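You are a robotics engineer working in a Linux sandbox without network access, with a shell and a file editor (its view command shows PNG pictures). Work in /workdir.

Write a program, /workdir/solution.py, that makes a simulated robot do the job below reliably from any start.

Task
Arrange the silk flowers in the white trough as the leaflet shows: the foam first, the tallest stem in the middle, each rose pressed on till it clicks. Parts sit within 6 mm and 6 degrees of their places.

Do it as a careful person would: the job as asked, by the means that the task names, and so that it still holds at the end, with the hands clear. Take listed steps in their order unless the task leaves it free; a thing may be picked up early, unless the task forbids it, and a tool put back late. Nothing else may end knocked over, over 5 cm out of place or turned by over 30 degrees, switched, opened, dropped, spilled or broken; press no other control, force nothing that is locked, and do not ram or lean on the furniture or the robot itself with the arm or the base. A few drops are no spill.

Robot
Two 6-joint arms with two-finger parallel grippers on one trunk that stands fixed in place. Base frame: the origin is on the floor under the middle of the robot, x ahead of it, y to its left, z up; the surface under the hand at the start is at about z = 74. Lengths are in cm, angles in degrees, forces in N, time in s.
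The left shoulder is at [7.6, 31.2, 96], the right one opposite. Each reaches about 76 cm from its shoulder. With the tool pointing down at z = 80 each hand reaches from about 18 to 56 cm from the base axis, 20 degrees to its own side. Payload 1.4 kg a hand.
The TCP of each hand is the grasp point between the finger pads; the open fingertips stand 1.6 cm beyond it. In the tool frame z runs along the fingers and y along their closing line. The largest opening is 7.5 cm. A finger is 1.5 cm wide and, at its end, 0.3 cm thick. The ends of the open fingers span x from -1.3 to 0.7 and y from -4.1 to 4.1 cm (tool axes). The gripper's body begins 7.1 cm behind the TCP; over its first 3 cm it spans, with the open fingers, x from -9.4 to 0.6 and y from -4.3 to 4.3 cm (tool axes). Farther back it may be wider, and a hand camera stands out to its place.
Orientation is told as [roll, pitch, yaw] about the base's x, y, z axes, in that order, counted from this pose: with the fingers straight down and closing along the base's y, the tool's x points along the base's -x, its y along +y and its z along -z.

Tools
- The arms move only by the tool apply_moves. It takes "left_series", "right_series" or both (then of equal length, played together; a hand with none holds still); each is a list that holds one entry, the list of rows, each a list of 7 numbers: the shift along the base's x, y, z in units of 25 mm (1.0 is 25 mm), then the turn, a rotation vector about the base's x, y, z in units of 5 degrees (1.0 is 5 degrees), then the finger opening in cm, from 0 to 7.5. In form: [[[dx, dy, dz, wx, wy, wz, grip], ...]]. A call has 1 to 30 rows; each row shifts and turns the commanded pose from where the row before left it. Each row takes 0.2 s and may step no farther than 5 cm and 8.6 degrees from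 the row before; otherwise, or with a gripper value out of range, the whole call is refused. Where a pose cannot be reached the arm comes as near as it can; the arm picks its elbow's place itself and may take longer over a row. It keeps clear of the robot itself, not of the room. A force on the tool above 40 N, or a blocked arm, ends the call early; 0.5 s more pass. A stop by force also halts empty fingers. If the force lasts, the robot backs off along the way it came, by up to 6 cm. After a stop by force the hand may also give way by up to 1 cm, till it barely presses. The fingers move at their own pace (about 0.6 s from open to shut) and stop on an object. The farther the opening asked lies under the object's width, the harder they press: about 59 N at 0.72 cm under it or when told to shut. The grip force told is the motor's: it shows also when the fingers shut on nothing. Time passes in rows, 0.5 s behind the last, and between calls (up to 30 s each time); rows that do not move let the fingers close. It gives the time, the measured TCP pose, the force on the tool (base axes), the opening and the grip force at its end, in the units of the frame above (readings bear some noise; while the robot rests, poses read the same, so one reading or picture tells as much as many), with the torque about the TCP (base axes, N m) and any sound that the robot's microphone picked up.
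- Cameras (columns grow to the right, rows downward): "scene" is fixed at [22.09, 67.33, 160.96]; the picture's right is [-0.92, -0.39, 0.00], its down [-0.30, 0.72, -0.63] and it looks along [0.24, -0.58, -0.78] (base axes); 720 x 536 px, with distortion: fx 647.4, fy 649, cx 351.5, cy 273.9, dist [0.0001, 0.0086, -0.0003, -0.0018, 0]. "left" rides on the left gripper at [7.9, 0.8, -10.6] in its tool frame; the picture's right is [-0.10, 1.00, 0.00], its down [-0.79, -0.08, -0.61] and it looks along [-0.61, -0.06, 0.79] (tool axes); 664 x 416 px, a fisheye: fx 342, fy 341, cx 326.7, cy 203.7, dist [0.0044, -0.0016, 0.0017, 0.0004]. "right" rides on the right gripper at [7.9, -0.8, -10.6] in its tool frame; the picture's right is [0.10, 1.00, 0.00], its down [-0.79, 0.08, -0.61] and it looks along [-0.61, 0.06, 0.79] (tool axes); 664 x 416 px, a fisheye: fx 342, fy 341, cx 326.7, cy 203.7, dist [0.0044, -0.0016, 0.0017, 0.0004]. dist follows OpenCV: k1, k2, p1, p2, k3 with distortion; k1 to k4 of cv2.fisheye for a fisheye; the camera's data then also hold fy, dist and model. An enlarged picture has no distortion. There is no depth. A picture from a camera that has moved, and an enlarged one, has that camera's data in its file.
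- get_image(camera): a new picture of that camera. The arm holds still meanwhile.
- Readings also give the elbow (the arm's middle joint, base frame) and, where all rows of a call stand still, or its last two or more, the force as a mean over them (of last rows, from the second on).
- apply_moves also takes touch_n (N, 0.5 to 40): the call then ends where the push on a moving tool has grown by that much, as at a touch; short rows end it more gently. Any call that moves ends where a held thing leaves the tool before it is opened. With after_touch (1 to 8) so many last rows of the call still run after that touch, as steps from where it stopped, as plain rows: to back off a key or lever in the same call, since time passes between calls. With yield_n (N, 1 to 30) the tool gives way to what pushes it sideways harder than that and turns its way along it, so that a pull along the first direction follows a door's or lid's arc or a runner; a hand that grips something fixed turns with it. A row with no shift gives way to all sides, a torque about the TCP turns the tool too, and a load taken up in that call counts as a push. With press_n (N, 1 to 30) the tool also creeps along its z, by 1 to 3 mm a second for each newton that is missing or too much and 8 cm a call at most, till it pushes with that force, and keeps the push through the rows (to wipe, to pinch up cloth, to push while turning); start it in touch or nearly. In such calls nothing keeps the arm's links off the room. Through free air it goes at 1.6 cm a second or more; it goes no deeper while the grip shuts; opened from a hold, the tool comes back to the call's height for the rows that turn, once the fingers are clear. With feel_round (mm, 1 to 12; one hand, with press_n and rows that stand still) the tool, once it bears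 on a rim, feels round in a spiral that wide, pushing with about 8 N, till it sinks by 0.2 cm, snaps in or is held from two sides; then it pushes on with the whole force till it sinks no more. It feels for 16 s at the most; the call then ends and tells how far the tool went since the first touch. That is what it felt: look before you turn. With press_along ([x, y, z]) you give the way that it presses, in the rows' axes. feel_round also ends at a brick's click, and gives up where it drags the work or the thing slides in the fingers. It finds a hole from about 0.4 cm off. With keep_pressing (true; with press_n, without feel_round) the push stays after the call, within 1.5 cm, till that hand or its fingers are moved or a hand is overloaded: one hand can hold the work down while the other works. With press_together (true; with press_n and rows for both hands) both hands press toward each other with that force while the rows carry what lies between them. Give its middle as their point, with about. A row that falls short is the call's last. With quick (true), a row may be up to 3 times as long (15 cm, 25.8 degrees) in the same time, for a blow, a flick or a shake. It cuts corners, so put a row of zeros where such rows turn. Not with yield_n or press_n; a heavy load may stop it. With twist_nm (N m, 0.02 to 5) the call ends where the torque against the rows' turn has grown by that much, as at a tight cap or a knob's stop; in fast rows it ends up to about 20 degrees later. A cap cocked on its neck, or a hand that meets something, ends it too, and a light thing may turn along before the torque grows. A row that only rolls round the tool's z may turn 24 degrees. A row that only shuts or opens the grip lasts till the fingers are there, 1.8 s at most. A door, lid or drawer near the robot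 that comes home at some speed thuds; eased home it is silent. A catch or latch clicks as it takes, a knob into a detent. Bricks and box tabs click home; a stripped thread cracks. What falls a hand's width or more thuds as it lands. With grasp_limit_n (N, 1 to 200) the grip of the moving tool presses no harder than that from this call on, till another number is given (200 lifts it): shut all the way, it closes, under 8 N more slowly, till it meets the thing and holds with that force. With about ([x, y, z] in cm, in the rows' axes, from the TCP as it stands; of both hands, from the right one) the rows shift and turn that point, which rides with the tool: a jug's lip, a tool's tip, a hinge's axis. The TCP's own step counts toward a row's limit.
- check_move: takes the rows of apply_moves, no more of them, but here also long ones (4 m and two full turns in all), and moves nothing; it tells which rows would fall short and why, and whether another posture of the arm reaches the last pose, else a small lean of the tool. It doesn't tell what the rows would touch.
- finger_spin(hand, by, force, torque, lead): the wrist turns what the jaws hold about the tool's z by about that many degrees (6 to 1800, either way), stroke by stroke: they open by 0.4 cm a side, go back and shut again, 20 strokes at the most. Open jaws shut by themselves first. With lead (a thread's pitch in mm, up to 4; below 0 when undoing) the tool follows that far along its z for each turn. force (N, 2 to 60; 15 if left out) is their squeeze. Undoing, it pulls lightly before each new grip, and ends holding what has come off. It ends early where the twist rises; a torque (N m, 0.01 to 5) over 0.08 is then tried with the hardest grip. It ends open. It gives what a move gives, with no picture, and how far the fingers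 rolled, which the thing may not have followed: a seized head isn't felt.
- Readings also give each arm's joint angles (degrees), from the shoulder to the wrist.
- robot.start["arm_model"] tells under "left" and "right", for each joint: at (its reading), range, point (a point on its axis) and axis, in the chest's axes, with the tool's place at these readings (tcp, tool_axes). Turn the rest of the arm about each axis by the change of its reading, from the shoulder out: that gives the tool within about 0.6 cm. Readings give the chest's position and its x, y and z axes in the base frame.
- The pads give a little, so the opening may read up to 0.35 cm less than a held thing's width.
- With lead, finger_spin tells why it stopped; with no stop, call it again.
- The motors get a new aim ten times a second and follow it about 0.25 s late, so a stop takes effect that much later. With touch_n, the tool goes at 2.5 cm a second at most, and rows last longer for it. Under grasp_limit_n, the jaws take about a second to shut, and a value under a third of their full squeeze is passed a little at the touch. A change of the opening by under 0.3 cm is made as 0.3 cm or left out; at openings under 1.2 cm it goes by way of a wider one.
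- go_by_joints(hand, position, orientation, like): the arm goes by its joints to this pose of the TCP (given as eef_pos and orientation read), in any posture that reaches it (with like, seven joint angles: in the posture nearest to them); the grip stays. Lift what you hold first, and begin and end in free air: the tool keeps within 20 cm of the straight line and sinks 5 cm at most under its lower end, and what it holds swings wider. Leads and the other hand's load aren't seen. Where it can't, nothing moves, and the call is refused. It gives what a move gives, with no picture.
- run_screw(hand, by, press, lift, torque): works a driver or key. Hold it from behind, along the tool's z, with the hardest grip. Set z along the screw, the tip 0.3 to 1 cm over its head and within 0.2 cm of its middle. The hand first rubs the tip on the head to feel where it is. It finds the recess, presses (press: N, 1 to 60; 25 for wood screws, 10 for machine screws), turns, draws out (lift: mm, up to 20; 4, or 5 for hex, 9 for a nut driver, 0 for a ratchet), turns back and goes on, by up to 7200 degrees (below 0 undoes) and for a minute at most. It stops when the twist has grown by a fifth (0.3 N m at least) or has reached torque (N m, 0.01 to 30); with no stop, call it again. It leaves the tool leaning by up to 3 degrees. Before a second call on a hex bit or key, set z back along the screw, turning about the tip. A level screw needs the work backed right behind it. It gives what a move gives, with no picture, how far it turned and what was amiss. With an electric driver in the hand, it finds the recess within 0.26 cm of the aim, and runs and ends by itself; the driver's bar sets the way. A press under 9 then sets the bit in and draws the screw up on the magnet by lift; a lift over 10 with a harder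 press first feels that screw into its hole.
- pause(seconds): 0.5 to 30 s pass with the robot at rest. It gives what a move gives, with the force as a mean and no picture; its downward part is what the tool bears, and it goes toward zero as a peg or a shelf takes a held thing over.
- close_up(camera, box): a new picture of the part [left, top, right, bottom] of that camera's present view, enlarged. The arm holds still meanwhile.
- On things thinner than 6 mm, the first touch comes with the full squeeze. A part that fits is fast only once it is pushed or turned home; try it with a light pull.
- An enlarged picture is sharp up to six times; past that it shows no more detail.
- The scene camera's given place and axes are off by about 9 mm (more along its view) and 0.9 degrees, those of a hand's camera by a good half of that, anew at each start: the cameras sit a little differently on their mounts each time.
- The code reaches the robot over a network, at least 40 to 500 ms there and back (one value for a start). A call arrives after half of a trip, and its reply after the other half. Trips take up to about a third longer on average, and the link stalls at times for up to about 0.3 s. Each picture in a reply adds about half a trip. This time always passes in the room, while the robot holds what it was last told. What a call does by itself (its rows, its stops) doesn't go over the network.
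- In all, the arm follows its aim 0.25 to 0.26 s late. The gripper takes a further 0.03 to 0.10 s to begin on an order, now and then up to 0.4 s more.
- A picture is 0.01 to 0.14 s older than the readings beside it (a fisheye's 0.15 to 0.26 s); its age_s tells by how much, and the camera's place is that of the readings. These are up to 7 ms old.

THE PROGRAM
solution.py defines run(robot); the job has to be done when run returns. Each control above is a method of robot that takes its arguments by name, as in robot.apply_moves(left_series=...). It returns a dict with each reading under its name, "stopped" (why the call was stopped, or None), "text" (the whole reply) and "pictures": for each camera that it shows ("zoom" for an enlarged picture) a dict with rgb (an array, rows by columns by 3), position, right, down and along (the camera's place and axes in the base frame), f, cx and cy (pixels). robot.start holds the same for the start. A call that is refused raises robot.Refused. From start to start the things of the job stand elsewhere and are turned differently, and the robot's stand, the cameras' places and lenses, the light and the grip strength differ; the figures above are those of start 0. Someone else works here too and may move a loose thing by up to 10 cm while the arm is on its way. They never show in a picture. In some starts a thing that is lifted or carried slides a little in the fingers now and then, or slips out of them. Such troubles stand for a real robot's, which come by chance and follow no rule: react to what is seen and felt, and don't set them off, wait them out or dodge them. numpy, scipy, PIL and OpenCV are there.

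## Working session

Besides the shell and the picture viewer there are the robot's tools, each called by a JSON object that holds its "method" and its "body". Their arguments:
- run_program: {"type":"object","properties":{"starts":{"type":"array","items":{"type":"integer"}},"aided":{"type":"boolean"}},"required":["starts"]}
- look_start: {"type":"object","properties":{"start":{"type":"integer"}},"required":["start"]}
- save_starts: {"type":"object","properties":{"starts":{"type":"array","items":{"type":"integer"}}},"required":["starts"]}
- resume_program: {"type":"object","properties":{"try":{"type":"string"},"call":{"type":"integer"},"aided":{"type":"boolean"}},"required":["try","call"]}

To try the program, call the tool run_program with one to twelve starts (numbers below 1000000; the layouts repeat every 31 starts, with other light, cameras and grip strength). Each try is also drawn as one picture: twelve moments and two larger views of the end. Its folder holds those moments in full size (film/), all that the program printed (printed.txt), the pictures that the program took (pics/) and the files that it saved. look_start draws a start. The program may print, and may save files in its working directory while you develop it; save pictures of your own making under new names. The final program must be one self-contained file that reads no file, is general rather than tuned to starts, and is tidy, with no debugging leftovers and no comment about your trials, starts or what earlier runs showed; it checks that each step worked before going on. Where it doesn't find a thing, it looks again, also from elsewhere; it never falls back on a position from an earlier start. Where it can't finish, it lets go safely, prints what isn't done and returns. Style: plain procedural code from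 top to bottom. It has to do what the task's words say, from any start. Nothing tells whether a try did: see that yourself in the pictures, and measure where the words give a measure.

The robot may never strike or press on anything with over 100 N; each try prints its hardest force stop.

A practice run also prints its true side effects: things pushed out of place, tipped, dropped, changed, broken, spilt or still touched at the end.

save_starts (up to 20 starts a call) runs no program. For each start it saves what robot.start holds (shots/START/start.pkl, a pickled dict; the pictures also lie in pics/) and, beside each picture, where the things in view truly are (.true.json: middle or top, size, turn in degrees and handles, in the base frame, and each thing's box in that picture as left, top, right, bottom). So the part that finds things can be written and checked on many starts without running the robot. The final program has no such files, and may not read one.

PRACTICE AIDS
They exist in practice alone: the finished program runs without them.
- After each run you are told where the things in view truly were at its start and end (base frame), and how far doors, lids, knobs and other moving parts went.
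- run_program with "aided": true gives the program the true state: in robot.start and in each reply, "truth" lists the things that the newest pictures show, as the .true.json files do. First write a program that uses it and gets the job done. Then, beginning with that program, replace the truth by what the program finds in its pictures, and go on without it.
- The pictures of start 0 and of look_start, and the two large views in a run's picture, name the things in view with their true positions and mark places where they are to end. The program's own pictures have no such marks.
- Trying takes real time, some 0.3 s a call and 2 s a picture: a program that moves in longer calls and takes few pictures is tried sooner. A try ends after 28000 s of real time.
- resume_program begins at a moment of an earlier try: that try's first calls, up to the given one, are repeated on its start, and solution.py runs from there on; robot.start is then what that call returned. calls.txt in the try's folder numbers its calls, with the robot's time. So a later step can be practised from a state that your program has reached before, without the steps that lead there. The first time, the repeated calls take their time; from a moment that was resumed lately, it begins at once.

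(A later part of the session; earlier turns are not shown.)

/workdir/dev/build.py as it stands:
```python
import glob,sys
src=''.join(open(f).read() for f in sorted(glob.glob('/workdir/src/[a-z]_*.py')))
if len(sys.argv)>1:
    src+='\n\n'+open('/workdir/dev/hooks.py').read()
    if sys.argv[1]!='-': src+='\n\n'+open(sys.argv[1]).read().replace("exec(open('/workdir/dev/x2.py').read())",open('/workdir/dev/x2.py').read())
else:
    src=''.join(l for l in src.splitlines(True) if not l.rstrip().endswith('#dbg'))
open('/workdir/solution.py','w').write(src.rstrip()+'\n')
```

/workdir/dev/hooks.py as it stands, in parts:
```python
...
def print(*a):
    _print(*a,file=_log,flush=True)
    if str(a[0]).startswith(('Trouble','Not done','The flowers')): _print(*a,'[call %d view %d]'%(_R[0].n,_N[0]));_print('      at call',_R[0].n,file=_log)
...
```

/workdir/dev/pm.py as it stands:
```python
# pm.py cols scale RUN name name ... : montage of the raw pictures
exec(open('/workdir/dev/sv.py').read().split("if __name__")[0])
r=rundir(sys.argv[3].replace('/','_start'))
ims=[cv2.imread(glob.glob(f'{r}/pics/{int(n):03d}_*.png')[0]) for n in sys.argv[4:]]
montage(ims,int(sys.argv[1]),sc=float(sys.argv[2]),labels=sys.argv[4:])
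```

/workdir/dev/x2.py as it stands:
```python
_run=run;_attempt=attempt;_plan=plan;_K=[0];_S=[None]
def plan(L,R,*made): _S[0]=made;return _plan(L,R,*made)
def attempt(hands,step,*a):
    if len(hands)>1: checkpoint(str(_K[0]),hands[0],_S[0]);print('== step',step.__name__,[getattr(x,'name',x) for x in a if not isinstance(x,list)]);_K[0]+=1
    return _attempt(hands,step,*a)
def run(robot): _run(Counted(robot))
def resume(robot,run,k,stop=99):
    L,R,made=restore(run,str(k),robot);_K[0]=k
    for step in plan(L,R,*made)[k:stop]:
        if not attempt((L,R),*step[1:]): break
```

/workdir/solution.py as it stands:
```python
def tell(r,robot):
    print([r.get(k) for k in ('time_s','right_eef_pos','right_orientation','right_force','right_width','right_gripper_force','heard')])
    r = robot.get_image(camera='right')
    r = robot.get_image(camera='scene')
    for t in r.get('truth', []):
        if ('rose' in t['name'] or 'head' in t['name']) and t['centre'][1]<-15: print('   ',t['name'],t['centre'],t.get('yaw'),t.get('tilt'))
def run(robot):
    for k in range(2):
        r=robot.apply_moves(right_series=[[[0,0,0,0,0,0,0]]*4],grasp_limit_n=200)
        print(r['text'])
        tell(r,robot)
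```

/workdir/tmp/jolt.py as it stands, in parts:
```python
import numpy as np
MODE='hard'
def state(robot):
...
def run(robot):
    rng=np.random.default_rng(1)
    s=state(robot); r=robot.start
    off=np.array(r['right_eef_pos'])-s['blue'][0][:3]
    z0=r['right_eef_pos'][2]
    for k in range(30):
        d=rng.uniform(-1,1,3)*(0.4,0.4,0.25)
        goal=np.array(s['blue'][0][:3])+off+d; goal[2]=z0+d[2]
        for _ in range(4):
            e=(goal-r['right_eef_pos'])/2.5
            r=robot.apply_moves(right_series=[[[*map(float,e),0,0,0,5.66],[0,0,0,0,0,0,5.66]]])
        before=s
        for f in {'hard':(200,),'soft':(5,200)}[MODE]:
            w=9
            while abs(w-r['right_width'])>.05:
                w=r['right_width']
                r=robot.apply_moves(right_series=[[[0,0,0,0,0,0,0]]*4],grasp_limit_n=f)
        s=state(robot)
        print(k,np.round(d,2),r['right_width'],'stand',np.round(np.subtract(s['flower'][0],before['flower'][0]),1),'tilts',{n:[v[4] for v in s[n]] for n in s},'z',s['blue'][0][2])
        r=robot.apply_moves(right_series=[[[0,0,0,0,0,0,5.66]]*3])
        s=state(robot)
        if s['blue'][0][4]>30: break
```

{"method": "resume_program", "body": {"try": "064_start27", "call": 476, "aided": true}}

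```text
start 27: the program ran to its end; ended at 587 s after 6 calls; force stops 0; side effects: sf head4 is still touched; picture: runs/070_start27/film.png
truly, at the start (base frame, cm): white trough middle [49.7, 4.1, 76.9], turned -90.0 degrees; foam block middle [37.1, -0.1, 77.3], turned -90.0 degrees; short stem middle [45.8, 42.7, 80.7], turned -65.0 degrees; medium stem middle [48.6, 48.1, 82.5], turned -66.0 degrees; tall stem middle [55.3, 34.6, 84.3], turned -66.0 degrees; medium stem middle [52.1, 41.4, 82.5], turned -66.0 degrees; short stem middle [48.9, 35.8, 80.7], turned -65.0 degrees; leaf sprig middle [39.7, 44.2, 81.8], turned -65.0 degrees; leaf sprig middle [46.0, 30.6, 81.8], turned -65.0 degrees; blue silk rose middle [53.4, -30.9, 77.4], turned -121.0 degrees; white silk rose middle [58.1, -37.8, 77.4], turned -121.0 degrees; pink silk rose middle [57.0, -24.9, 77.4], turned -121.0 degrees; white silk rose middle [65.3, -25.8, 77.4], turned -121.0 degrees; blue silk rose middle [61.7, -31.8, 77.4], turned -121.0 degrees; stem stand middle [47.8, 39.5, 76.1], turned -65.0 degrees; flower head stand middle [58.2, -29.7, 75.1], turned -121.0 degrees
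truly, at the end (base frame, cm): white trough middle [49.7, 4.1, 76.9], turned -90.0 degrees; foam block middle [49.8, 4.2, 78.0], turned -90.0 degrees; short stem middle [49.8, 13.3, 83.1], turned -98.0 degrees; medium stem middle [49.8, 8.7, 84.9], turned -113.0 degrees; tall stem middle [49.8, 4.4, 86.7], turned -99.0 degrees; medium stem middle [49.8, -0.5, 84.9], turned -66.0 degrees; short stem middle [49.9, -5.0, 83.1], turned -43.0 degrees; leaf sprig middle [39.7, 44.2, 81.8], turned -65.0 degrees; leaf sprig middle [46.0, 30.6, 81.8], turned -65.0 degrees; blue silk rose middle [49.8, -5.0, 89.6], turned -83.0 degrees; white silk rose middle [58.0, -37.7, 77.4], turned -121.0 degrees; pink silk rose middle [57.0, -24.9, 77.4], turned -121.0 degrees; white silk rose middle [65.2, -25.8, 77.4], turned -121.0 degrees; blue silk rose middle [61.7, -31.7, 77.4], turned -121.0 degrees; flower head stand middle [58.2, -29.7, 75.1], turned -121.0 degrees; stem stand middle [47.8, 39.5, 76.1], turned -65.0 degrees
time_s: 584.9
left_eef_pos: [32.21, 29.99, 106.01]
left_orientation: [-2.8, -33.9, 0.4]
left_force: [0.4, -0.7, 0.0]
left_mean force: [0.22, -0.32, -0.19]
left_wrist_torque: [-0.02, 0.01, -0.02]
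left_width: 7.5
left_gripper_force: 0.0
left_joint angles: [-2.1, -21.1, 0.0, 106.9, 60.4, 86.3, -1.4]
left_elbow: [-1.52, 29.71, 120.59]
right_eef_pos: [61.49, -31.45, 78.97]
right_orientation: [0.8, -57.4, -30.8]
right_force: [-0.8, -0.2, 0.6]
right_mean force: [-1.53, -0.13, 0.45]
right_wrist_torque: [0.0, -0.04, 0.0]
right_width: 3.71
right_gripper_force: 53.5
right_joint angles: [5.4, 47.9, 0.0, 99.8, -19.7, 119.1, 21.3]
right_elbow: [27.5, -27.99, 113.7]
right joints allow a turn about the tool's z of: [90.0, -140.0]
chest position: [0.01, -0.01, 96.0]
chest axes: [[1.0, 0.0, 0.0], [0.0, 1.0, 0.0], [0.0, 0.0, 1.0]]
[584.9, [61.49, -31.45, 78.97], [0.8, -57.4, -30.8], [-0.8, -0.2, 0.6], 3.71, 53.5, None]
    white silk rose [58.0, -37.7, 77.4] -121.0 0
    pink silk rose [57.0, -24.9, 77.4] -121.0 0
    white silk rose [65.2, -25.8, 77.4] -121.0 0
    blue silk rose [61.7, -31.7, 77.4] -121.0 2
    flower head stand [58.2, -29.7, 75.1] -121.0 0
time_s: 586.7
left_eef_pos: [32.21, 29.99, 106.01]
left_orientation: [-2.8, -33.9, 0.4]
left_force: [-0.2, 0.5, -0.2]
left_mean force: [0.39, -0.3, -0.06]
left_wrist_torque: [0.0, -0.02, 0.0]
left_width: 7.5
left_gripper_force: 0.1
left_joint angles: [-2.1, -21.1, 0.0, 106.9, 60.4, 86.3, -1.4]
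left_elbow: [-1.52, 29.71, 120.59]
right_eef_pos: [61.49, -31.45, 78.97]
right_orientation: [0.8, -57.4, -30.8]
right_force: [-1.2, -0.1, 0.4]
right_mean force: [-1.25, 0.03, 0.37]
right_wrist_torque: [0.03, 0.01, 0.0]
right_width: 3.71
right_gripper_force: 54.2
right_joint angles: [5.4, 47.9, 0.0, 99.8, -19.7, 119.1, 21.3]
right_elbow: [27.5, -27.99, 113.7]
right joints allow a turn about the tool's z of: [90.0, -140.0]
chest position: [0.01, -0.01, 96.0]
chest axes: [[1.0, 0.0, 0.0], [0.0, 1.0, 0.0], [0.0, 0.0, 1.0]]
[586.7, [61.49, -31.45, 78.97], [0.8, -57.4, -30.8], [-1.2, -0.1, 0.4], 3.71, 54.2, None]
    white silk rose [58.0, -37.7, 77.4] -121.0 0
    pink silk rose [57.0, -24.9, 77.4] -121.0 0
    white silk rose [65.2, -25.8, 77.4] -121.0 0
    blue silk rose [61.7, -31.7, 77.4] -121.0 2
    flower head stand [58.2, -29.7, 75.1] -121.0 0
```

```bash
cd /workdir; sed -i 's/(0.4,0.4,0.25)/(0.6,0.75,0.35)/; s/range(30)/range(40)/' tmp/jolt.py; python3 - <<'E'
s=open('/workdir/tmp/jolt.py').read()
s=s.replace("""        print(k,np.round(d,2),r['right_width'],'stand',np.round(np.subtract(s['flower'][0],before['flower'][0]),1),'tilts',{n:[v[4] for v in s[n]] for n in s},'z',s['blue'][0][2])""",
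"""        print(k,np.round(d,1),r['right_width'],np.round(np.subtract(s['flower'][0],before['flower'][0]),1)[[0,1,3]],[v[4] for n in ('blue','white','pink') for v in s[n]],s['blue'][0][2],file=f_)""")
s=s.replace("    rng=","    f_=open('out.txt','w',buffering=1)\n    rng=")
open('/workdir/tmp/jolt.py','w').write(s)
E
cp tmp/jolt.py solution.py
```

```text
(no output)
```

{"method": "resume_program", "body": {"try": "064_start27", "call": 476, "aided": true}}

```text
start 27: the program ran to its end; ended at 754 s after 181 calls; force stops 0; side effects: none; picture: runs/071_start27/film.png
truly, at the start (base frame, cm): white trough middle [49.7, 4.1, 76.9], turned -90.0 degrees; foam block middle [37.1, -0.1, 77.3], turned -90.0 degrees; short stem middle [45.8, 42.7, 80.7], turned -65.0 degrees; medium stem middle [48.6, 48.1, 82.5], turned -66.0 degrees; tall stem middle [55.3, 34.6, 84.3], turned -66.0 degrees; medium stem middle [52.1, 41.4, 82.5], turned -66.0 degrees; short stem middle [48.9, 35.8, 80.7], turned -65.0 degrees; leaf sprig middle [39.7, 44.2, 81.8], turned -65.0 degrees; leaf sprig middle [46.0, 30.6, 81.8], turned -65.0 degrees; blue silk rose middle [53.4, -30.9, 77.4], turned -121.0 degrees; white silk rose middle [58.1, -37.8, 77.4], turned -121.0 degrees; pink silk rose middle [57.0, -24.9, 77.4], turned -121.0 degrees; white silk rose middle [65.3, -25.8, 77.4], turned -121.0 degrees; blue silk rose middle [61.7, -31.8, 77.4], turned -121.0 degrees; stem stand middle [47.8, 39.5, 76.1], turned -65.0 degrees; flower head stand middle [58.2, -29.7, 75.1], turned -121.0 degrees
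truly, at the end (base frame, cm): white trough middle [49.7, 4.1, 76.9], turned -90.0 degrees; foam block middle [49.8, 4.2, 78.0], turned -90.0 degrees; short stem middle [49.8, 13.3, 83.1], turned -98.0 degrees; medium stem middle [49.8, 8.7, 84.9], turned -113.0 degrees; tall stem middle [49.8, 4.4, 86.7], turned -99.0 degrees; medium stem middle [49.8, -0.5, 84.9], turned -66.0 degrees; short stem middle [49.9, -5.0, 83.1], turned -43.0 degrees; leaf sprig middle [39.7, 44.2, 81.8], turned -65.0 degrees; leaf sprig middle [46.0, 30.6, 81.8], turned -65.0 degrees; blue silk rose middle [49.8, -5.0, 89.6], turned -83.0 degrees; white silk rose middle [58.0, -37.7, 77.4], turned -121.0 degrees; pink silk rose middle [57.0, -24.8, 77.4], turned -121.0 degrees; white silk rose middle [65.2, -25.7, 77.4], turned -121.0 degrees; blue silk rose middle [60.7, -29.7, 77.2], turned -179.0 degrees; flower head stand middle [58.2, -29.6, 75.1], turned -121.0 degrees; stem stand middle [47.8, 39.5, 76.1], turned -65.0 degrees
```

```bash
cd /workdir; sed "s/MODE='hard'/MODE='soft'/" tmp/jolt.py > solution.py
```

```text
(no output)
```

{"method": "resume_program", "body": {"try": "064_start27", "call": 476, "aided": true}}

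```text
start 27: the program ran to its end; ended at 594 s after 11 calls; force stops 0; side effects: none; picture: runs/072_start27/film.png
truly, at the start (base frame, cm): white trough middle [49.7, 4.1, 76.9], turned -90.0 degrees; foam block middle [37.1, -0.1, 77.3], turned -90.0 degrees; short stem middle [45.8, 42.7, 80.7], turned -65.0 degrees; medium stem middle [48.6, 48.1, 82.5], turned -66.0 degrees; tall stem middle [55.3, 34.6, 84.3], turned -66.0 degrees; medium stem middle [52.1, 41.4, 82.5], turned -66.0 degrees; short stem middle [48.9, 35.8, 80.7], turned -65.0 degrees; leaf sprig middle [39.7, 44.2, 81.8], turned -65.0 degrees; leaf sprig middle [46.0, 30.6, 81.8], turned -65.0 degrees; blue silk rose middle [53.4, -30.9, 77.4], turned -121.0 degrees; white silk rose middle [58.1, -37.8, 77.4], turned -121.0 degrees; pink silk rose middle [57.0, -24.9, 77.4], turned -121.0 degrees; white silk rose middle [65.3, -25.8, 77.4], turned -121.0 degrees; blue silk rose middle [61.7, -31.8, 77.4], turned -121.0 degrees; stem stand middle [47.8, 39.5, 76.1], turned -65.0 degrees; flower head stand middle [58.2, -29.7, 75.1], turned -121.0 degrees
truly, at the end (base frame, cm): white trough middle [49.7, 4.1, 76.9], turned -90.0 degrees; foam block middle [49.8, 4.2, 78.0], turned -90.0 degrees; short stem middle [49.8, 13.3, 83.1], turned -98.0 degrees; medium stem middle [49.8, 8.7, 84.9], turned -113.0 degrees; tall stem middle [49.8, 4.4, 86.7], turned -99.0 degrees; medium stem middle [49.8, -0.5, 84.9], turned -66.0 degrees; short stem middle [49.9, -5.0, 83.1], turned -43.0 degrees; leaf sprig middle [39.7, 44.2, 81.8], turned -65.0 degrees; leaf sprig middle [46.0, 30.6, 81.8], turned -65.0 degrees; blue silk rose middle [49.8, -5.0, 89.6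], turned -83.0 degrees; white silk rose middle [58.0, -37.7, 77.4], turned -121.0 degrees; pink silk rose middle [57.0, -24.9, 77.4], turned -121.0 degrees; white silk rose middle [65.2, -25.8, 77.4], turned -121.0 degrees; blue silk rose middle [58.7, -30.1, 77.2], turned -172.0 degrees; flower head stand middle [58.2, -29.7, 75.1], turned -121.0 degrees; stem stand middle [47.8, 39.5, 76.1], turned -65.0 degrees
```

```bash
cd /workdir; cp tmp/clean_v9.py solution.py; paste runs/071_start27/out.txt runs/072_start27/out.txt | column -t -s $'\t'
```

```text
bash: column: command not found
```

```bash
cd /workdir; cat runs/071_start27/out.txt; echo; cat runs/072_start27/out.txt runs/072_start27/printed.txt
```

```text
0 [ 0.   0.7 -0.2] 3.84 [0. 0. 0.] [11, 0, 0, 0] 77.5
1 [ 0.5 -0.3 -0.1] 3.65 [0. 0. 0.] [1, 0, 0, 0] 77.4
2 [ 0.4 -0.1  0. ] 3.67 [0. 0. 0.] [1, 0, 0, 0] 77.4
3 [-0.6  0.4  0. ] 3.74 [0. 0. 0.] [2, 0, 0, 0] 77.4
4 [-0.2  0.4 -0.1] 3.79 [0. 0. 0.] [8, 0, 0, 0] 77.5
5 [-0.1 -0.5 -0.1] 3.72 [0. 0. 0.] [10, 0, 0, 0] 77.5
6 [-0.4 -0.4  0.2] 3.84 [0. 0. 0.] [10, 0, 0, 0] 77.5
7 [-0.3 -0.   0.3] 3.74 [0. 0. 0.] [0, 0, 0, 0] 77.4
8 [0.6 0.3 0. ] 3.72 [0. 0. 0.] [7, 0, 0, 0] 77.5
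9 [-0.3 -0.5  0.3] 3.74 [0. 0. 0.] [3, 0, 0, 0] 77.4
10 [ 0.  -0.6  0.1] 3.67 [0. 0. 0.] [3, 0, 0, 0] 77.4
11 [0.3 0.2 0.3] 3.72 [0.  0.1 0. ] [4, 0, 0, 0] 77.4
12 [-0.6  0.  -0. ] 3.72 [0. 0. 0.] [2, 0, 0, 0] 77.4
13 [-0.5  0.2  0.2] 3.75 [0. 0. 0.] [1, 0, 0, 0] 77.4
14 [ 0.1 -0.4  0.2] 3.71 [ 0.  -0.1  0. ] [4, 0, 0, 0] 77.4
15 [0.  0.  0.2] 3.72 [0. 0. 0.] [1, 0, 0, 0] 77.5
16 [-0.4  0.5  0.1] 3.77 [0.  0.1 0. ] [5, 0, 0, 0] 77.5
17 [ 0.3 -0.5  0.2] 3.68 [0. 0. 0.] [1, 0, 0, 0] 77.4
18 [-0.4 -0.6  0.2] 3.72 [0. 0. 0.] [10, 0, 0, 0] 77.5
19 [ 0.4  0.6 -0. ] 3.77 [0. 0. 0.] [14, 0, 0, 0] 77.5

0 [ 0.   0.7 -0.2] 3.84 [0. 0. 0.] [19, 0, 0, 0] 77.5
```

```bash
cd /workdir; python3 dev/build.py; cmp solution.py tmp/clean_v9.py && echo same; cat dev/judge.py
```

```text
same
# judge.py < pasted "at the end" lines : offsets of the parts in the trough's frame
import sys,re,numpy as np
for l in sys.stdin:
    if 'trough middle' not in l: continue
    T=[(n.strip(),np.array(p.split(','),float),float(a)) for n,p,a in re.findall(r'([a-z ]+) middle \[(.*?)\], turned (-?[\d.]+)',l)]
    _,o,a=T[0];c,s=np.cos(np.radians(a)),np.sin(np.radians(a))
    want={'foam block':([0],78.0),'tall stem':([0],86.7),'medium stem':([4.6,-4.6],84.9),'short stem':([9.2,-9.2],83.1),'leaf sprig':([13.2,-13.2],84.15),'pink silk rose':([0],96.8),'white silk rose':([4.6,-4.6],93.2),'blue silk rose':([9.2,-9.2],89.6)}
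    w=[]
    for n,p,_ in T:
        if n in want:
            d=p-o;x,y=c*d[0]+s*d[1],-s*d[0]+c*d[1];w.append((round(min(float(np.linalg.norm([x-h,y,p[2]-want[n][1]])) for h in want[n][0]),2),n))
    print(l[:4],len(w),sorted(w)[::-1][:3])
```

{"method": "run_program", "body": {"starts": [205,206,207,208,209,210,211,212,213,214,215,216]}}

```text
start 205: the program ran to its end; ended at 1550 s after 1079 calls; force stops 0; side effects: none; picture: runs/073_start205/film.png
truly, at the start (base frame, cm): white trough middle [49.7, 4.1, 76.9], turned -90.0 degrees; foam block middle [37.5, -2.7, 77.3], turned -91.0 degrees; short stem middle [46.1, 43.9, 80.7], turned -84.0 degrees; medium stem middle [50.5, 48.2, 82.5], turned -84.0 degrees; tall stem middle [52.6, 33.2, 84.3], turned -84.0 degrees; medium stem middle [51.7, 40.7, 82.5], turned -84.0 degrees; short stem middle [46.9, 36.4, 80.7], turned -84.0 degrees; leaf sprig middle [40.9, 47.2, 81.8], turned -84.0 degrees; leaf sprig middle [42.5, 32.3, 81.8], turned -84.0 degrees; blue silk rose middle [51.6, -34.0, 77.4], turned -85.0 degrees; white silk rose middle [59.4, -36.8, 77.4], turned -85.0 degrees; pink silk rose middle [51.0, -27.0, 77.4], turned -85.0 degrees; white silk rose middle [58.1, -22.9, 77.4], turned -85.0 degrees; blue silk rose middle [58.7, -29.9, 77.4], turned -85.0 degrees; stem stand middle [47.0, 40.2, 76.1], turned -84.0 degrees; flower head stand middle [54.8, -30.2, 75.1], turned -85.0 degrees
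truly, at the end (base frame, cm): white trough middle [49.7, 4.1, 76.9], turned -90.0 degrees; foam block middle [49.7, 4.0, 78.0], turned -90.0 degrees; short stem middle [49.7, 13.2, 83.1], turned -153.0 degrees; medium stem middle [49.7, 8.6, 84.9], turned -148.0 degrees; tall stem middle [49.7, 4.0, 86.7], turned -117.0 degrees; medium stem middle [49.6, -0.6, 84.9], turned -93.0 degrees; short stem middle [49.6, -5.1, 83.1], turned -29.0 degrees; leaf sprig middle [49.5, 17.4, 84.2], turned -62.0 degrees; leaf sprig middle [49.6, -9.2, 84.1], turned -142.0 degrees; blue silk rose middle [49.6, -5.1, 89.6], turned -43.0 degrees; white silk rose middle [49.7, 8.6, 93.2], turned -30.0 degrees; pink silk rose middle [49.7, 4.0, 96.8], turned -38.0 degrees; white silk rose middle [49.6, -0.6, 93.2], turned -65.0 degrees; blue silk rose middle [49.7, 13.2, 89.6], turned -75.0 degrees; stem stand middle [47.0, 40.2, 76.1], turned -84.0 degrees; flower head stand middle [54.4, -30.3, 75.1], turned -86.0 degrees
The flowers are arranged.

start 206: the program ran to its end; ended at 1309 s after 1119 calls; force stops 0; side effects: none; picture: runs/073_start206/film.png
truly, at the start (base frame, cm): white trough middle [47.5, 3.2, 76.9], turned -102.0 degrees; foam block middle [36.7, 4.1, 77.3], turned -90.0 degrees; short stem middle [52.4, 44.1, 80.7], turned -108.0 degrees; medium stem middle [58.1, 46.2, 82.5], turned -108.0 degrees; tall stem middle [53.8, 31.7, 84.3], turned -108.0 degrees; medium stem middle [56.2, 38.9, 82.5], turned -108.0 degrees; short stem middle [50.0, 37.0, 80.7], turned -108.0 degrees; leaf sprig middle [49.0, 49.3, 81.8], turned -108.0 degrees; leaf sprig middle [44.3, 35.1, 81.8], turned -108.0 degrees; blue silk rose middle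 [43.1, -33.8, 77.4], turned -96.0 degrees; white silk rose middle [50.2, -38.2, 77.4], turned -96.0 degrees; pink silk rose middle [43.9, -26.9, 77.4], turned -96.0 degrees; white silk rose middle [51.7, -24.2, 77.4], turned -96.0 degrees; blue silk rose middle [51.0, -31.2, 77.4], turned -96.0 degrees; flower head stand middle [47.0, -30.8, 75.1], turned -96.0 degrees; stem stand middle [51.7, 40.4, 76.1], turned -108.0 degrees
truly, at the end (base frame, cm): white trough middle [47.5, 3.2, 76.9], turned -102.0 degrees; foam block middle [47.6, 3.1, 78.0], turned -102.0 degrees; short stem middle [49.4, 12.1, 83.1], turned -165.0 degrees; medium stem middle [48.5, 7.6, 84.9], turned -154.0 degrees; tall stem middle [47.6, 3.0, 86.7], turned -146.0 degrees; medium stem middle [46.6, -1.4, 84.9], turned -109.0 degrees; short stem middle [45.6, -5.9, 83.1], turned -125.0 degrees; leaf sprig middle [50.4, 16.1, 84.2], turned -88.0 degrees; leaf sprig middle [45.0, -9.7, 84.2], turned -179.0 degrees; blue silk rose middle [49.2, 12.1, 89.6], turned -41.0 degrees; white silk rose middle [48.5, 7.6, 93.2], turned -44.0 degrees; pink silk rose middle [47.6, 3.0, 96.8], turned -57.0 degrees; white silk rose middle [46.6, -1.4, 93.2], turned -55.0 degrees; blue silk rose middle [45.6, -5.9, 89.6], turned -42.0 degrees; flower head stand middle [46.8, -30.7, 75.1], turned -96.0 degrees; stem stand middle [51.6, 40.4, 76.1], turned -108.0 degrees
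The flowers are arranged.

start 207: the program ran to its end; ended at 1302 s after 1089 calls; force stops 0; side effects: none; picture: runs/073_start207/film.png
truly, at the start (base frame, cm): white trough middle [49.6, 2.8, 76.9], turned -70.0 degrees; foam block middle [36.7, 4.1, 77.3], turned -90.0 degrees; short stem middle [50.8, 42.0, 80.7], turned -119.0 degrees; medium stem middle [56.8, 42.9, 82.5], turned -119.0 degrees; tall stem middle [49.9, 29.5, 84.3], turned -119.0 degrees; medium stem middle [53.6, 36.2, 82.5], turned -119.0 degrees; short stem middle [47.2, 35.4, 80.7], turned -119.0 degrees; leaf sprig middle [48.4, 47.7, 81.8], turned -119.0 degrees; leaf sprig middle [41.2, 34.6, 81.8], turned -119.0 degrees; blue silk rose middle [48.2, -35.9, 77.4], turned -65.0 degrees; white silk rose middle [56.4, -35.9, 77.4], turned -65.0 degrees; pink silk rose middle [45.2, -29.5, 77.4], turned -65.0 degrees; white silk rose middle [50.5, -23.2, 77.4], turned -65.0 degrees; blue silk rose middle [53.5, -29.5, 77.4], turned -65.0 degrees; flower head stand middle [49.9, -31.2, 75.1], turned -65.0 degrees; stem stand middle [49.4, 38.5, 76.1], turned -119.0 degrees
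truly, at the end (base frame, cm): white trough middle [49.6, 2.8, 76.9], turned -70.0 degrees; foam block middle [49.6, 2.7, 78.0], turned -69.0 degrees; short stem middle [46.4, 11.4, 83.1], turned 120.0 degrees; medium stem middle [48.0, 7.1, 84.9], turned -164.0 degrees; tall stem middle [49.6, 2.7, 86.7], turned -150.0 degrees; medium stem middle [51.2, -1.6, 84.9], turned -134.0 degrees; short stem middle [52.9, -5.8, 83.1], turned 166.0 degrees; leaf sprig middle [44.9, 15.1, 84.1], turned 148.0 degrees; leaf sprig middle [54.2, -9.8, 84.2], turned -125.0 degrees; blue silk rose middle [53.0, -5.5, 89.6], turned -71.0 degrees; white silk rose middle [51.2, -1.6, 93.2], turned -40.0 degrees; pink silk rose middle [49.6, 2.7, 96.8], turned -22.0 degrees; white silk rose middle [48.0, 7.1, 93.2], turned -73.0 degrees; blue silk rose middle [46.4, 11.4, 89.6], turned -73.0 degrees; flower head stand middle [49.7, -31.2, 75.1], turned -65.0 degrees; stem stand middle [49.4, 38.5, 76.1], turned -119.0 degrees
The flowers are arranged.

start 208: the program ran to its end; ended at 1719 s after 1179 calls; force stops 0; side effects: none; picture: runs/073_start208/film.png
truly, at the start (base frame, cm): white trough middle [49.7, 4.1, 76.9], turned -90.0 degrees; foam block middle [36.3, 3.4, 77.3], turned -93.0 degrees; short stem middle [48.4, 41.1, 80.7], turned -69.0 degrees; medium stem middle [51.5, 46.4, 82.5], turned -69.0 degrees; tall stem middle [57.4, 32.5, 84.3], turned -69.0 degrees; medium stem middle [54.6, 39.5, 82.5], turned -69.0 degrees; short stem middle [51.1, 34.2, 80.7], turned -69.0 degrees; leaf sprig middle [42.4, 43.0, 81.8], turned -69.0 degrees; leaf sprig middle [47.8, 29.0, 81.8], turned -69.0 degrees; blue silk rose middle [49.5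, -31.2, 77.4], turned -94.0 degrees; white silk rose middle [56.7, -35.2, 77.4], turned -94.0 degrees; pink silk rose middle [50.0, -24.2, 77.4], turned -94.0 degrees; white silk rose middle [57.7, -21.2, 77.4], turned -94.0 degrees; blue silk rose middle [57.2, -28.2, 77.4], turned -94.0 degrees; stem stand middle [50.2, 37.8, 76.1], turned -69.0 degrees; flower head stand middle [53.2, -27.9, 75.1], turned -94.0 degrees
truly, at the end (base frame, cm): white trough middle [49.7, 4.1, 76.9], turned -90.0 degrees; foam block middle [49.7, 4.1, 78.0], turned -90.0 degrees; short stem middle [49.7, 13.3, 83.1], turned -98.0 degrees; medium stem middle [49.7, 8.7, 84.9], turned -117.0 degrees; tall stem middle [49.6, 4.1, 86.7], turned -99.0 degrees; medium stem middle [49.6, -0.4, 84.9], turned -60.0 degrees; short stem middle [49.7, -5.1, 83.1], turned -43.0 degrees; leaf sprig middle [49.7, 17.3, 84.1], turned -39.0 degrees; leaf sprig middle [49.6, -9.0, 84.2], turned -106.0 degrees; blue silk rose middle [49.7, 13.3, 89.6], turned -54.0 degrees; white silk rose middle [49.6, -0.4, 93.2], turned -33.0 degrees; pink silk rose middle [49.6, 4.1, 96.8], turned -65.0 degrees; white silk rose middle [49.7, 8.7, 93.2], turned -50.0 degrees; blue silk rose middle [49.6, -5.1, 89.6], turned -40.0 degrees; stem stand middle [50.1, 37.8, 76.1], turned -69.0 degrees; flower head stand middle [53.0, -28.0, 75.1], turned -94.0 degrees
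Trouble: the short stem does not go into its hole.
Trouble: the foam is not where it was.
Trouble: the foam is not where it was.
The flowers are arranged.

start 209: the program ran to its end; ended at 1439 s after 1034 calls; force stops 0; side effects: none; picture: runs/073_start209/film.png
truly, at the start (base frame, cm): white trough middle [48.0, 5.2, 76.9], turned -72.0 degrees; foam block middle [37.9, -6.3, 77.3], turned -73.0 degrees; short stem middle [49.1, 39.4, 80.7], turned -111.0 degrees; medium stem middle [54.9, 41.1, 82.5], turned -111.0 degrees; tall stem middle [49.9, 26.9, 84.3], turned -111.0 degrees; medium stem middle [52.6, 34.0, 82.5], turned -111.0 degrees; short stem middle [46.4, 32.4, 80.7], turned -111.0 degrees; leaf sprig middle [46.0, 44.7, 81.8], turned -111.0 degrees; leaf sprig middle [40.6, 30.7, 81.8], turned -111.0 degrees; blue silk rose middle [58.0, -35.0, 77.4], turned -70.0 degrees; white silk rose middle [66.3, -35.6, 77.4], turned -70.0 degrees; pink silk rose middle [55.6, -28.4, 77.4], turned -70.0 degrees; white silk rose middle [61.4, -22.5, 77.4], turned -70.0 degrees; blue silk rose middle [63.9, -29.1, 77.4], turned -70.0 degrees; stem stand middle [48.2, 35.7, 76.1], turned -111.0 degrees; flower head stand middle [60.1, -30.5, 75.1], turned -70.0 degrees
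truly, at the end (base frame, cm): white trough middle [48.0, 5.2, 76.9], turned -72.0 degrees; foam block middle [48.0, 5.1, 78.0], turned -72.0 degrees; short stem middle [45.1, 13.8, 83.1], turned -173.0 degrees; medium stem middle [46.5, 9.4, 84.9], turned -171.0 degrees; tall stem middle [47.9, 5.1, 86.7], turned -137.0 degrees; medium stem middle [49.4, 0.7, 84.9], turned -72.0 degrees; short stem middle [50.9, -3.5, 83.1], turned -30.0 degrees; leaf sprig middle [43.9, 17.8, 84.2], turned 164.0 degrees; leaf sprig middle [52.3, -7.3, 84.2], turned -143.0 degrees; blue silk rose middle [45.1, 13.8, 89.6], turned -80.0 degrees; white silk rose middle [46.5, 9.4, 93.2], turned -49.0 degrees; pink silk rose middle [47.9, 5.1, 96.8], turned -26.0 degrees; white silk rose middle [49.4, 0.7, 93.2], turned -48.0 degrees; blue silk rose middle [50.9, -3.4, 89.6], turned -60.0 degrees; stem stand middle [48.1, 35.7, 76.1], turned -111.0 degrees; flower head stand middle [59.9, -30.5, 75.1], turned -70.0 degrees
The flowers are arranged.

start 210: the program ran to its end; ended at 1359 s after 1139 calls; force stops 0; side effects: none; picture: runs/073_start210/film.png
truly, at the start (base frame, cm): white trough middle [49.7, 4.1, 76.9], turned -90.0 degrees; foam block middle [37.6, 9.6, 77.3], turned -89.0 degrees; short stem middle [56.5, 40.0, 80.7], turned -94.0 degrees; medium stem middle [61.6, 43.3, 82.5], turned -94.0 degrees; tall stem middle [60.9, 28.3, 84.3], turned -94.0 degrees; medium stem middle [61.5, 35.8, 82.5], turned -94.0 degrees; short stem middle [56.0, 32.5, 80.7], turned -94.0 degrees; leaf sprig middle [52.0, 44.2, 81.8], turned -94.0 degrees; leaf sprig middle [50.8, 29.3, 81.8], turned -94.0 degrees; blue silk rose middle [47.0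, -33.2, 77.4], turned -113.0 degrees; white silk rose middle [52.6, -39.4, 77.4], turned -113.0 degrees; pink silk rose middle [49.8, -26.8, 77.4], turned -113.0 degrees; white silk rose middle [58.0, -26.5, 77.4], turned -113.0 degrees; blue silk rose middle [55.3, -32.9, 77.4], turned -113.0 degrees; flower head stand middle [51.6, -31.3, 75.1], turned -113.0 degrees; stem stand middle [56.8, 36.2, 76.1], turned -94.0 degrees
truly, at the end (base frame, cm): white trough middle [49.7, 4.1, 76.9], turned -90.0 degrees; foam block middle [49.7, 4.0, 78.0], turned -90.0 degrees; short stem middle [49.7, 13.3, 83.1], turned -149.0 degrees; medium stem middle [49.6, 8.6, 84.9], turned -135.0 degrees; tall stem middle [49.6, 4.0, 86.7], turned -121.0 degrees; medium stem middle [49.6, -0.6, 84.9], turned -81.0 degrees; short stem middle [49.7, -5.1, 83.1], turned -43.0 degrees; leaf sprig middle [49.8, 17.4, 84.2], turned -70.0 degrees; leaf sprig middle [49.7, -9.2, 84.1], turned -151.0 degrees; blue silk rose middle [49.7, 13.3, 89.6], turned -127.0 degrees; white silk rose middle [49.6, 8.6, 93.2], turned -104.0 degrees; pink silk rose middle [49.6, 4.0, 96.8], turned -73.0 degrees; white silk rose middle [49.6, -0.6, 93.2], turned -70.0 degrees; blue silk rose middle [49.7, -5.1, 89.6], turned -40.0 degrees; flower head stand middle [51.4, -31.4, 75.1], turned -113.0 degrees; stem stand middle [56.7, 36.2, 76.1], turned -94.0 degrees
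The flowers are arranged.

start 211: the program ran to its end; ended at 1403 s after 1202 calls; force stops 0; side effects: none; picture: runs/073_start211/film.png
truly, at the start (base frame, cm): white trough middle [49.7, 4.1, 76.9], turned -90.0 degrees; foam block middle [36.6, -1.7, 77.3], turned -92.0 degrees; short stem middle [45.3, 39.3, 80.7], turned -85.0 degrees; medium stem middle [49.8, 43.4, 82.5], turned -85.0 degrees; tall stem middle [51.5, 28.5, 84.3], turned -85.0 degrees; medium stem middle [50.8, 36.0, 82.5], turned -85.0 degrees; short stem middle [45.9, 31.8, 80.7], turned -85.0 degrees; leaf sprig middle [40.1, 42.8, 81.8], turned -85.0 degrees; leaf sprig middle [41.4, 27.8, 81.8], turned -85.0 degrees; blue silk rose middle [54.0, -35.5, 77.4], turned -76.0 degrees; white silk rose middle [62.2, -37.1, 77.4], turned -76.0 degrees; pink silk rose middle [52.3, -28.7, 77.4], turned -76.0 degrees; white silk rose middle [58.7, -23.5, 77.4], turned -76.0 degrees; blue silk rose middle [60.4, -30.3, 77.4], turned -76.0 degrees; stem stand middle [46.1, 35.6, 76.1], turned -85.0 degrees; flower head stand middle [56.5, -31.3, 75.1], turned -76.0 degrees
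truly, at the end (base frame, cm): white trough middle [49.7, 4.1, 76.9], turned -90.0 degrees; foam block middle [49.8, 4.0, 78.0], turned -90.0 degrees; short stem middle [49.9, 13.3, 83.1], turned 151.0 degrees; medium stem middle [49.8, 8.6, 84.9], turned -134.0 degrees; tall stem middle [49.8, 4.0, 86.7], turned -117.0 degrees; medium stem middle [49.9, -0.6, 84.9], turned -80.0 degrees; short stem middle [49.9, -5.1, 83.1], turned -58.0 degrees; leaf sprig middle [49.8, 17.2, 84.1], turned -49.0 degrees; leaf sprig middle [50.0, -9.1, 84.2], turned -131.0 degrees; blue silk rose middle [50.1, 13.6, 89.6], turned -48.0 degrees; white silk rose middle [49.8, 8.6, 93.2], turned -27.0 degrees; pink silk rose middle [49.8, 4.0, 96.8], turned -31.0 degrees; white silk rose middle [49.9, -0.6, 93.2], turned -63.0 degrees; blue silk rose middle [49.9, -5.1, 89.6], turned -41.0 degrees; stem stand middle [46.2, 35.9, 76.1], turned -84.0 degrees; flower head stand middle [56.3, -31.3, 75.1], turned -76.0 degrees
Trouble: the short stem does not go into its hole.
Trouble: the leaf sprig does not go into its hole.
The flowers are arranged.

start 212: the program ran to its end; ended at 1430 s after 1048 calls; force stops 0; side effects: none; picture: runs/073_start212/film.png
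truly, at the start (base frame, cm): white trough middle [49.7, 4.1, 76.9], turned -90.0 degrees; foam block middle [37.4, -1.4, 77.3], turned -90.0 degrees; short stem middle [48.0, 40.8, 80.7], turned -114.0 degrees; medium stem middle [53.9, 42.3, 82.5], turned -114.0 degrees; tall stem middle [48.1, 28.3, 84.3], turned -114.0 degrees; medium stem middle [51.2, 35.2, 82.5], turned -114.0 degrees; short stem middle [44.9, 34.0, 80.7], turned -114.0 degrees; leaf sprig middle [45.1, 46.3, 81.8], turned -114.0 degrees; leaf sprig middle [39.0, 32.7, 81.8], turned -114.0 degrees; blue silk rose middle [51.5, -32.0, 77.4], turned -70.0 degrees; white silk rose middle [59.7, -32.7, 77.4], turned -70.0 degrees; pink silk rose middle [49.1, -25.4, 77.4], turned -70.0 degrees; white silk rose middle [54.9, -19.6, 77.4], turned -70.0 degrees; blue silk rose middle [57.3, -26.2, 77.4], turned -70.0 degrees; stem stand middle [46.9, 37.2, 76.1], turned -114.0 degrees; flower head stand middle [53.6, -27.5, 75.1], turned -70.0 degrees
truly, at the end (base frame, cm): white trough middle [49.7, 4.1, 76.9], turned -90.0 degrees; foam block middle [49.7, 4.0, 78.0], turned -90.0 degrees; short stem middle [49.6, 13.3, 83.1], turned -153.0 degrees; medium stem middle [49.7, 8.6, 84.9], turned 165.0 degrees; tall stem middle [49.7, 4.0, 86.7], turned -135.0 degrees; medium stem middle [49.7, -0.6, 84.9], turned -99.0 degrees; short stem middle [49.7, -5.2, 83.1], turned -45.0 degrees; leaf sprig middle [49.5, 17.4, 84.2], turned -97.0 degrees; leaf sprig middle [49.7, -9.0, 84.2], turned -175.0 degrees; blue silk rose middle [49.6, 13.3, 89.6], turned -78.0 degrees; white silk rose middle [49.7, 8.6, 93.2], turned -9.0 degrees; pink silk rose middle [49.7, 4.0, 96.8], turned -23.0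 degrees; white silk rose middle [49.7, -0.6, 93.2], turned -25.0 degrees; blue silk rose middle [49.7, -5.2, 89.6], turned -40.0 degrees; stem stand middle [46.8, 37.2, 76.1], turned -114.0 degrees; flower head stand middle [53.3, -27.5, 75.1], turned -70.0 degrees
The flowers are arranged.

start 213: the program ran to its end; ended at 1096 s after 898 calls; force stops 0; side effects: none; picture: runs/073_start213/film.png
truly, at the start (base frame, cm): white trough middle [49.7, 4.1, 76.9], turned -90.0 degrees; foam block middle [37.1, -0.1, 77.3], turned -90.0 degrees; short stem middle [45.8, 42.7, 80.7], turned -65.0 degrees; medium stem middle [48.6, 48.1, 82.5], turned -65.0 degrees; tall stem middle [55.3, 34.6, 84.3], turned -65.0 degrees; medium stem middle [52.1, 41.4, 82.5], turned -65.0 degrees; short stem middle [48.9, 35.9, 80.7], turned -65.0 degrees; leaf sprig middle [39.7, 44.2, 81.8], turned -65.0 degrees; leaf sprig middle [46.0, 30.6, 81.8], turned -65.0 degrees; blue silk rose middle [53.4, -30.9, 77.4], turned -121.0 degrees; white silk rose middle [58.1, -37.7, 77.4], turned -121.0 degrees; pink silk rose middle [57.1, -24.9, 77.4], turned -121.0 degrees; white silk rose middle [65.3, -25.7, 77.4], turned -121.0 degrees; blue silk rose middle [61.7, -31.7, 77.4], turned -121.0 degrees; stem stand middle [47.8, 39.5, 76.1], turned -65.0 degrees; flower head stand middle [58.3, -29.7, 75.1], turned -121.0 degrees
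truly, at the end (base frame, cm): white trough middle [49.7, 4.1, 76.9], turned -90.0 degrees; foam block middle [49.8, 4.0, 78.0], turned -90.0 degrees; short stem middle [49.6, 13.3, 83.1], turned 145.0 degrees; medium stem middle [49.7, 8.6, 84.9], turned -116.0 degrees; tall stem middle [50.0, 3.8, 86.7], turned -99.0 degrees; medium stem middle [49.6, -0.4, 84.9], turned -63.0 degrees; short stem middle [49.9, -5.3, 83.1], turned -38.0 degrees; leaf sprig middle [39.7, 44.2, 81.8], turned -65.0 degrees; leaf sprig middle [46.0, 30.6, 81.8], turned -65.0 degrees; blue silk rose middle [49.9, -5.5, 89.6], turned -84.0 degrees; white silk rose middle [49.7, 8.6, 93.2], turned -104.0 degrees; pink silk rose middle [59.6, -24.2, 76.9], turned -103.0 degrees; white silk rose middle [49.3, -0.1, 93.2], turned -70.0 degrees; blue silk rose middle [49.4, 13.5, 89.6], turned -46.0 degrees; stem stand middle [47.8, 39.5, 76.1], turned -65.0 degrees; flower head stand middle [57.8, -29.6, 75.1], turned -121.0 degrees
Trouble: the tall stem is not seen under the pink rose.
Trouble: the tall stem is not seen under the pink rose.
Trouble: the tall stem is not seen under the pink rose.
Trouble: the tall stem is not seen under the pink rose.
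Trouble: the tall stem is not seen under the pink rose.
Trouble: the tall stem is not seen under the pink rose.
Not done: pink rose, check of the roses, leaf sprig, leaf sprig, check of the roses.

start 214: the program ran to its end; ended at 1431 s after 958 calls; force stops 0; side effects: none; picture: runs/073_start214/film.png
truly, at the start (base frame, cm): white trough middle [47.2, 3.2, 76.9], turned -106.0 degrees; foam block middle [36.7, 4.1, 77.3], turned -90.0 degrees; short stem middle [54.3, 40.6, 80.7], turned -98.0 degrees; medium stem middle [59.6, 43.7, 82.5], turned -98.0 degrees; tall stem middle [58.0, 28.7, 84.3], turned -98.0 degrees; medium stem middle [59.0, 36.2, 82.5], turned -98.0 degrees; short stem middle [53.3, 33.1, 80.7], turned -98.0 degrees; leaf sprig middle [50.0, 45.1, 81.8], turned -98.0 degrees; leaf sprig middle [48.0, 30.2, 81.8], turned -98.0 degrees; blue silk rose middle [47.6, -33.0, 77.4], turned -76.0 degrees; white silk rose middle [55.7, -34.5, 77.4], turned -76.0 degrees; pink silk rose middle [45.9, -26.2, 77.4], turned -76.0 degrees; white silk rose middle [52.3, -20.9, 77.4], turned -76.0 degrees; blue silk rose middle [54.0, -27.7, 77.4], turned -76.0 degrees; stem stand middle [54.3, 36.8, 76.1], turned -98.0 degrees; flower head stand middle [50.1, -28.7, 75.1], turned -76.0 degrees
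truly, at the end (base frame, cm): white trough middle [47.2, 3.2, 76.9], turned -106.0 degrees; foam block middle [47.2, 3.1, 78.0], turned -106.0 degrees; short stem middle [49.7, 11.9, 83.1], turned -167.0 degrees; medium stem middle [48.5, 7.5, 84.9], turned -159.0 degrees; tall stem middle [47.2, 3.1, 86.7], turned -133.0 degrees; medium stem middle [45.9, -1.3, 84.9], turned -106.0 degrees; short stem middle [44.6, -5.7, 83.1], turned -52.0 degrees; leaf sprig middle [51.0, 15.9, 84.2], turned -69.0 degrees; leaf sprig middle [43.8, -9.5, 84.2], turned -173.0 degrees; blue silk rose middle [49.7, 11.9, 89.6], turned -59.0 degrees; white silk rose middle [48.5, 7.5, 93.2], turned -22.0 degrees; pink silk rose middle [47.2, 3.1, 96.8], turned -38.0 degrees; white silk rose middle [45.9, -1.3, 93.2], turned -48.0 degrees; blue silk rose middle [44.6, -5.7, 89.6], turned -42.0 degrees; flower head stand middle [49.9, -28.7, 75.1], turned -76.0 degrees; stem stand middle [54.3, 36.8, 76.1], turned -97.0 degrees
Trouble: the trough is not where it was.
The flowers are arranged.

start 215: the program ran to its end; ended at 1446 s after 1189 calls; force stops 0; side effects: none; picture: runs/073_start215/film.png
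truly, at the start (base frame, cm): white trough middle [49.7, 4.1, 76.9], turned -90.0 degrees; foam block middle [37.2, 5.1, 77.3], turned -88.0 degrees; short stem middle [47.4, 43.6, 80.7], turned -76.0 degrees; medium stem middle [51.1, 48.5, 82.5], turned -76.0 degrees; tall stem middle [55.3, 34.0, 84.3], turned -76.0 degrees; medium stem middle [53.4, 41.3, 82.5], turned -76.0 degrees; short stem middle [49.3, 36.4, 80.7], turned -76.0 degrees; leaf sprig middle [41.7, 46.2, 81.8], turned -76.0 degrees; leaf sprig middle [45.5, 31.7, 81.8], turned -76.0 degrees; blue silk rose middle [47.7, -30.4, 77.4], turned -114.0 degrees; white silk rose middle [53.1, -36.7, 77.4], turned -114.0 degrees; pink silk rose middle [50.5, -24.0, 77.4], turned -114.0 degrees; white silk rose middle [58.8, -23.9, 77.4], turned -114.0 degrees; blue silk rose middle [55.9, -30.3, 77.4], turned -114.0 degrees; stem stand middle [48.8, 40.1, 76.1], turned -76.0 degrees; flower head stand middle [52.3, -28.7, 75.1], turned -114.0 degrees
truly, at the end (base frame, cm): white trough middle [49.7, 4.1, 76.9], turned -90.0 degrees; foam block middle [49.7, 4.0, 78.0], turned -90.0 degrees; short stem middle [49.6, 13.2, 83.1], turned 166.0 degrees; medium stem middle [49.8, 8.7, 84.9], turned -135.0 degrees; tall stem middle [49.7, 4.0, 86.7], turned -117.0 degrees; medium stem middle [49.8, -0.6, 84.9], turned -79.0 degrees; short stem middle [49.8, -5.1, 83.1], turned -46.0 degrees; leaf sprig middle [49.8, 17.4, 84.2], turned -52.0 degrees; leaf sprig middle [49.9, -9.3, 84.2], turned -133.0 degrees; blue silk rose middle [49.6, 13.2, 89.6], turned -50.0 degrees; white silk rose middle [50.1, 8.7, 93.2], turned -106.0 degrees; pink silk rose middle [49.8, 4.0, 96.8], turned -78.0 degrees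; white silk rose middle [49.8, -0.6, 93.2], turned -73.0 degrees; blue silk rose middle [49.9, -5.0, 89.6], turned -43.0 degrees; flower head stand middle [52.0, -28.7, 75.1], turned -114.0 degrees; stem stand middle [48.7, 40.1, 76.1], turned -75.0 degrees
Trouble: the foam is not where it was.
The flowers are arranged.

start 216: the program ran to its end; ended at 1484 s after 1193 calls; force stops 0; side effects: none; picture: runs/073_start216/film.png
truly, at the start (base frame, cm): white trough middle [49.7, 4.1, 76.9], turned -90.0 degrees; foam block middle [36.4, -1.0, 77.3], turned -87.0 degrees; short stem middle [52.4, 41.8, 80.7], turned -68.0 degrees; medium stem middle [55.5, 47.0, 82.5], turned -68.0 degrees; tall stem middle [61.5, 33.2, 84.3], turned -68.0 degrees; medium stem middle [58.7, 40.2, 82.5], turned -68.0 degrees; short stem middle [55.2, 34.8, 80.7], turned -68.0 degrees; leaf sprig middle [46.5, 43.6, 81.8], turned -68.0 degrees; leaf sprig middle [52.0, 29.7, 81.8], turned -68.0 degrees; blue silk rose middle [45.1, -36.0, 77.4], turned -67.0 degrees; white silk rose middle [53.3, -36.3, 77.4], turned -67.0 degrees; pink silk rose middle [42.3, -29.6, 77.4], turned -67.0 degrees; white silk rose middle [47.8, -23.4, 77.4], turned -67.0 degrees; blue silk rose middle [50.6, -29.8, 77.4], turned -67.0 degrees; stem stand middle [54.3, 38.5, 76.1], turned -68.0 degrees; flower head stand middle [46.9, -31.4, 75.1], turned -67.0 degrees
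truly, at the end (base frame, cm): white trough middle [49.7, 4.1, 76.9], turned -90.0 degrees; foam block middle [49.7, 4.2, 78.0], turned -90.0 degrees; short stem middle [49.7, 13.3, 83.1], turned -91.0 degrees; medium stem middle [49.7, 8.8, 84.9], turned -116.0 degrees; tall stem middle [49.7, 4.2, 86.7], turned -101.0 degrees; medium stem middle [49.7, -0.4, 84.9], turned -63.0 degrees; short stem middle [49.7, -5.0, 83.1], turned -45.0 degrees; leaf sprig middle [49.7, 17.2, 84.2], turned -39.0 degrees; leaf sprig middle [49.7, -9.2, 84.2], turned -125.0 degrees; blue silk rose middle [49.7, 13.3, 89.6], turned -63.0 degrees; white silk rose middle [49.7, 8.8, 93.2], turned -15.0 degrees; pink silk rose middle [49.7, 4.2, 96.8], turned -31.0 degrees; white silk rose middle [49.7, -0.4, 93.2], turned -57.0 degrees; blue silk rose middle [49.7, -5.0, 89.6], turned -42.0 degrees; flower head stand middle [46.7, -31.4, 75.1], turned -67.0 degrees; stem stand middle [54.2, 38.4, 76.1], turned -68.0 degrees
The flowers are arranged.
```

```bash
cd /workdir; ls runs/073_start213/pics | grep png | tail -48 | tr '\n' ' '; tail -100 runs/073_start213/calls.txt | grep -v check_move | awk '{printf "%s:%s ",$1,substr($4,1,5)}'
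```

```text
697_zoom.png 700_zoom.png 707_zoom.png 710_zoom.png 716_right.png 720_right.png 730_left.png 731_zoom.png 732_zoom.png 739_zoom.png 740_zoom.png 749_zoom.png 750_zoom.png 778_zoom.png 781_zoom.png 791_zoom.png 794_zoom.png 801_zoom.png 804_zoom.png 809_right.png 813_right.png 824_left.png 825_zoom.png 826_zoom.png 835_zoom.png 842_left.png 849_left.png 850_zoom.png 851_zoom.png 856_zoom.png 863_left.png 870_left.png 871_zoom.png 872_zoom.png 875_zoom.png 882_left.png 889_left.png 890_zoom.png 891_zoom.png 894_zoom.png 901_left.png 908_left.png 909_zoom.png 910_zoom.png 916_zoom.png 923_left.png 931_left.png 932_zoom.png 800:apply 801:apply 802:apply 804:apply 805:get_i 807:apply 809:apply 811:apply 812:get_i 813:close 814:close 815:apply 816:apply 817:close 819:apply 820:apply 822:apply 823:get_i 825:apply 827:apply 829:apply 830:get_i 831:close 832:close 833:apply 834:apply 835:close 837:apply 838:apply 839:apply 841:apply 842:get_i 844:apply 846:apply 848:apply 849:get_i 850:close 851:close 852:apply 853:apply 854:apply 855:apply 856:apply 857:close 859:apply 860:apply 861:apply 863:apply 864:get_i 866:apply 868:apply 870:apply 871:get_i 872:close 874:apply 876:apply 877:apply 878:apply 879:apply 880:apply 881:apply 882:apply 883:apply 884:apply 885:apply 886:apply 887:apply 888:apply 889:apply 890:apply 891:apply 892:apply 893:apply 894:apply 895:apply 897:apply 898:apply 
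```

```bash
cd /workdir; python3 dev/pm.py 4 0.6 073/213 809 813 824 825 826 835 842 849 850 851 856 871 872 875 891 894
```

```text
(no output)
```

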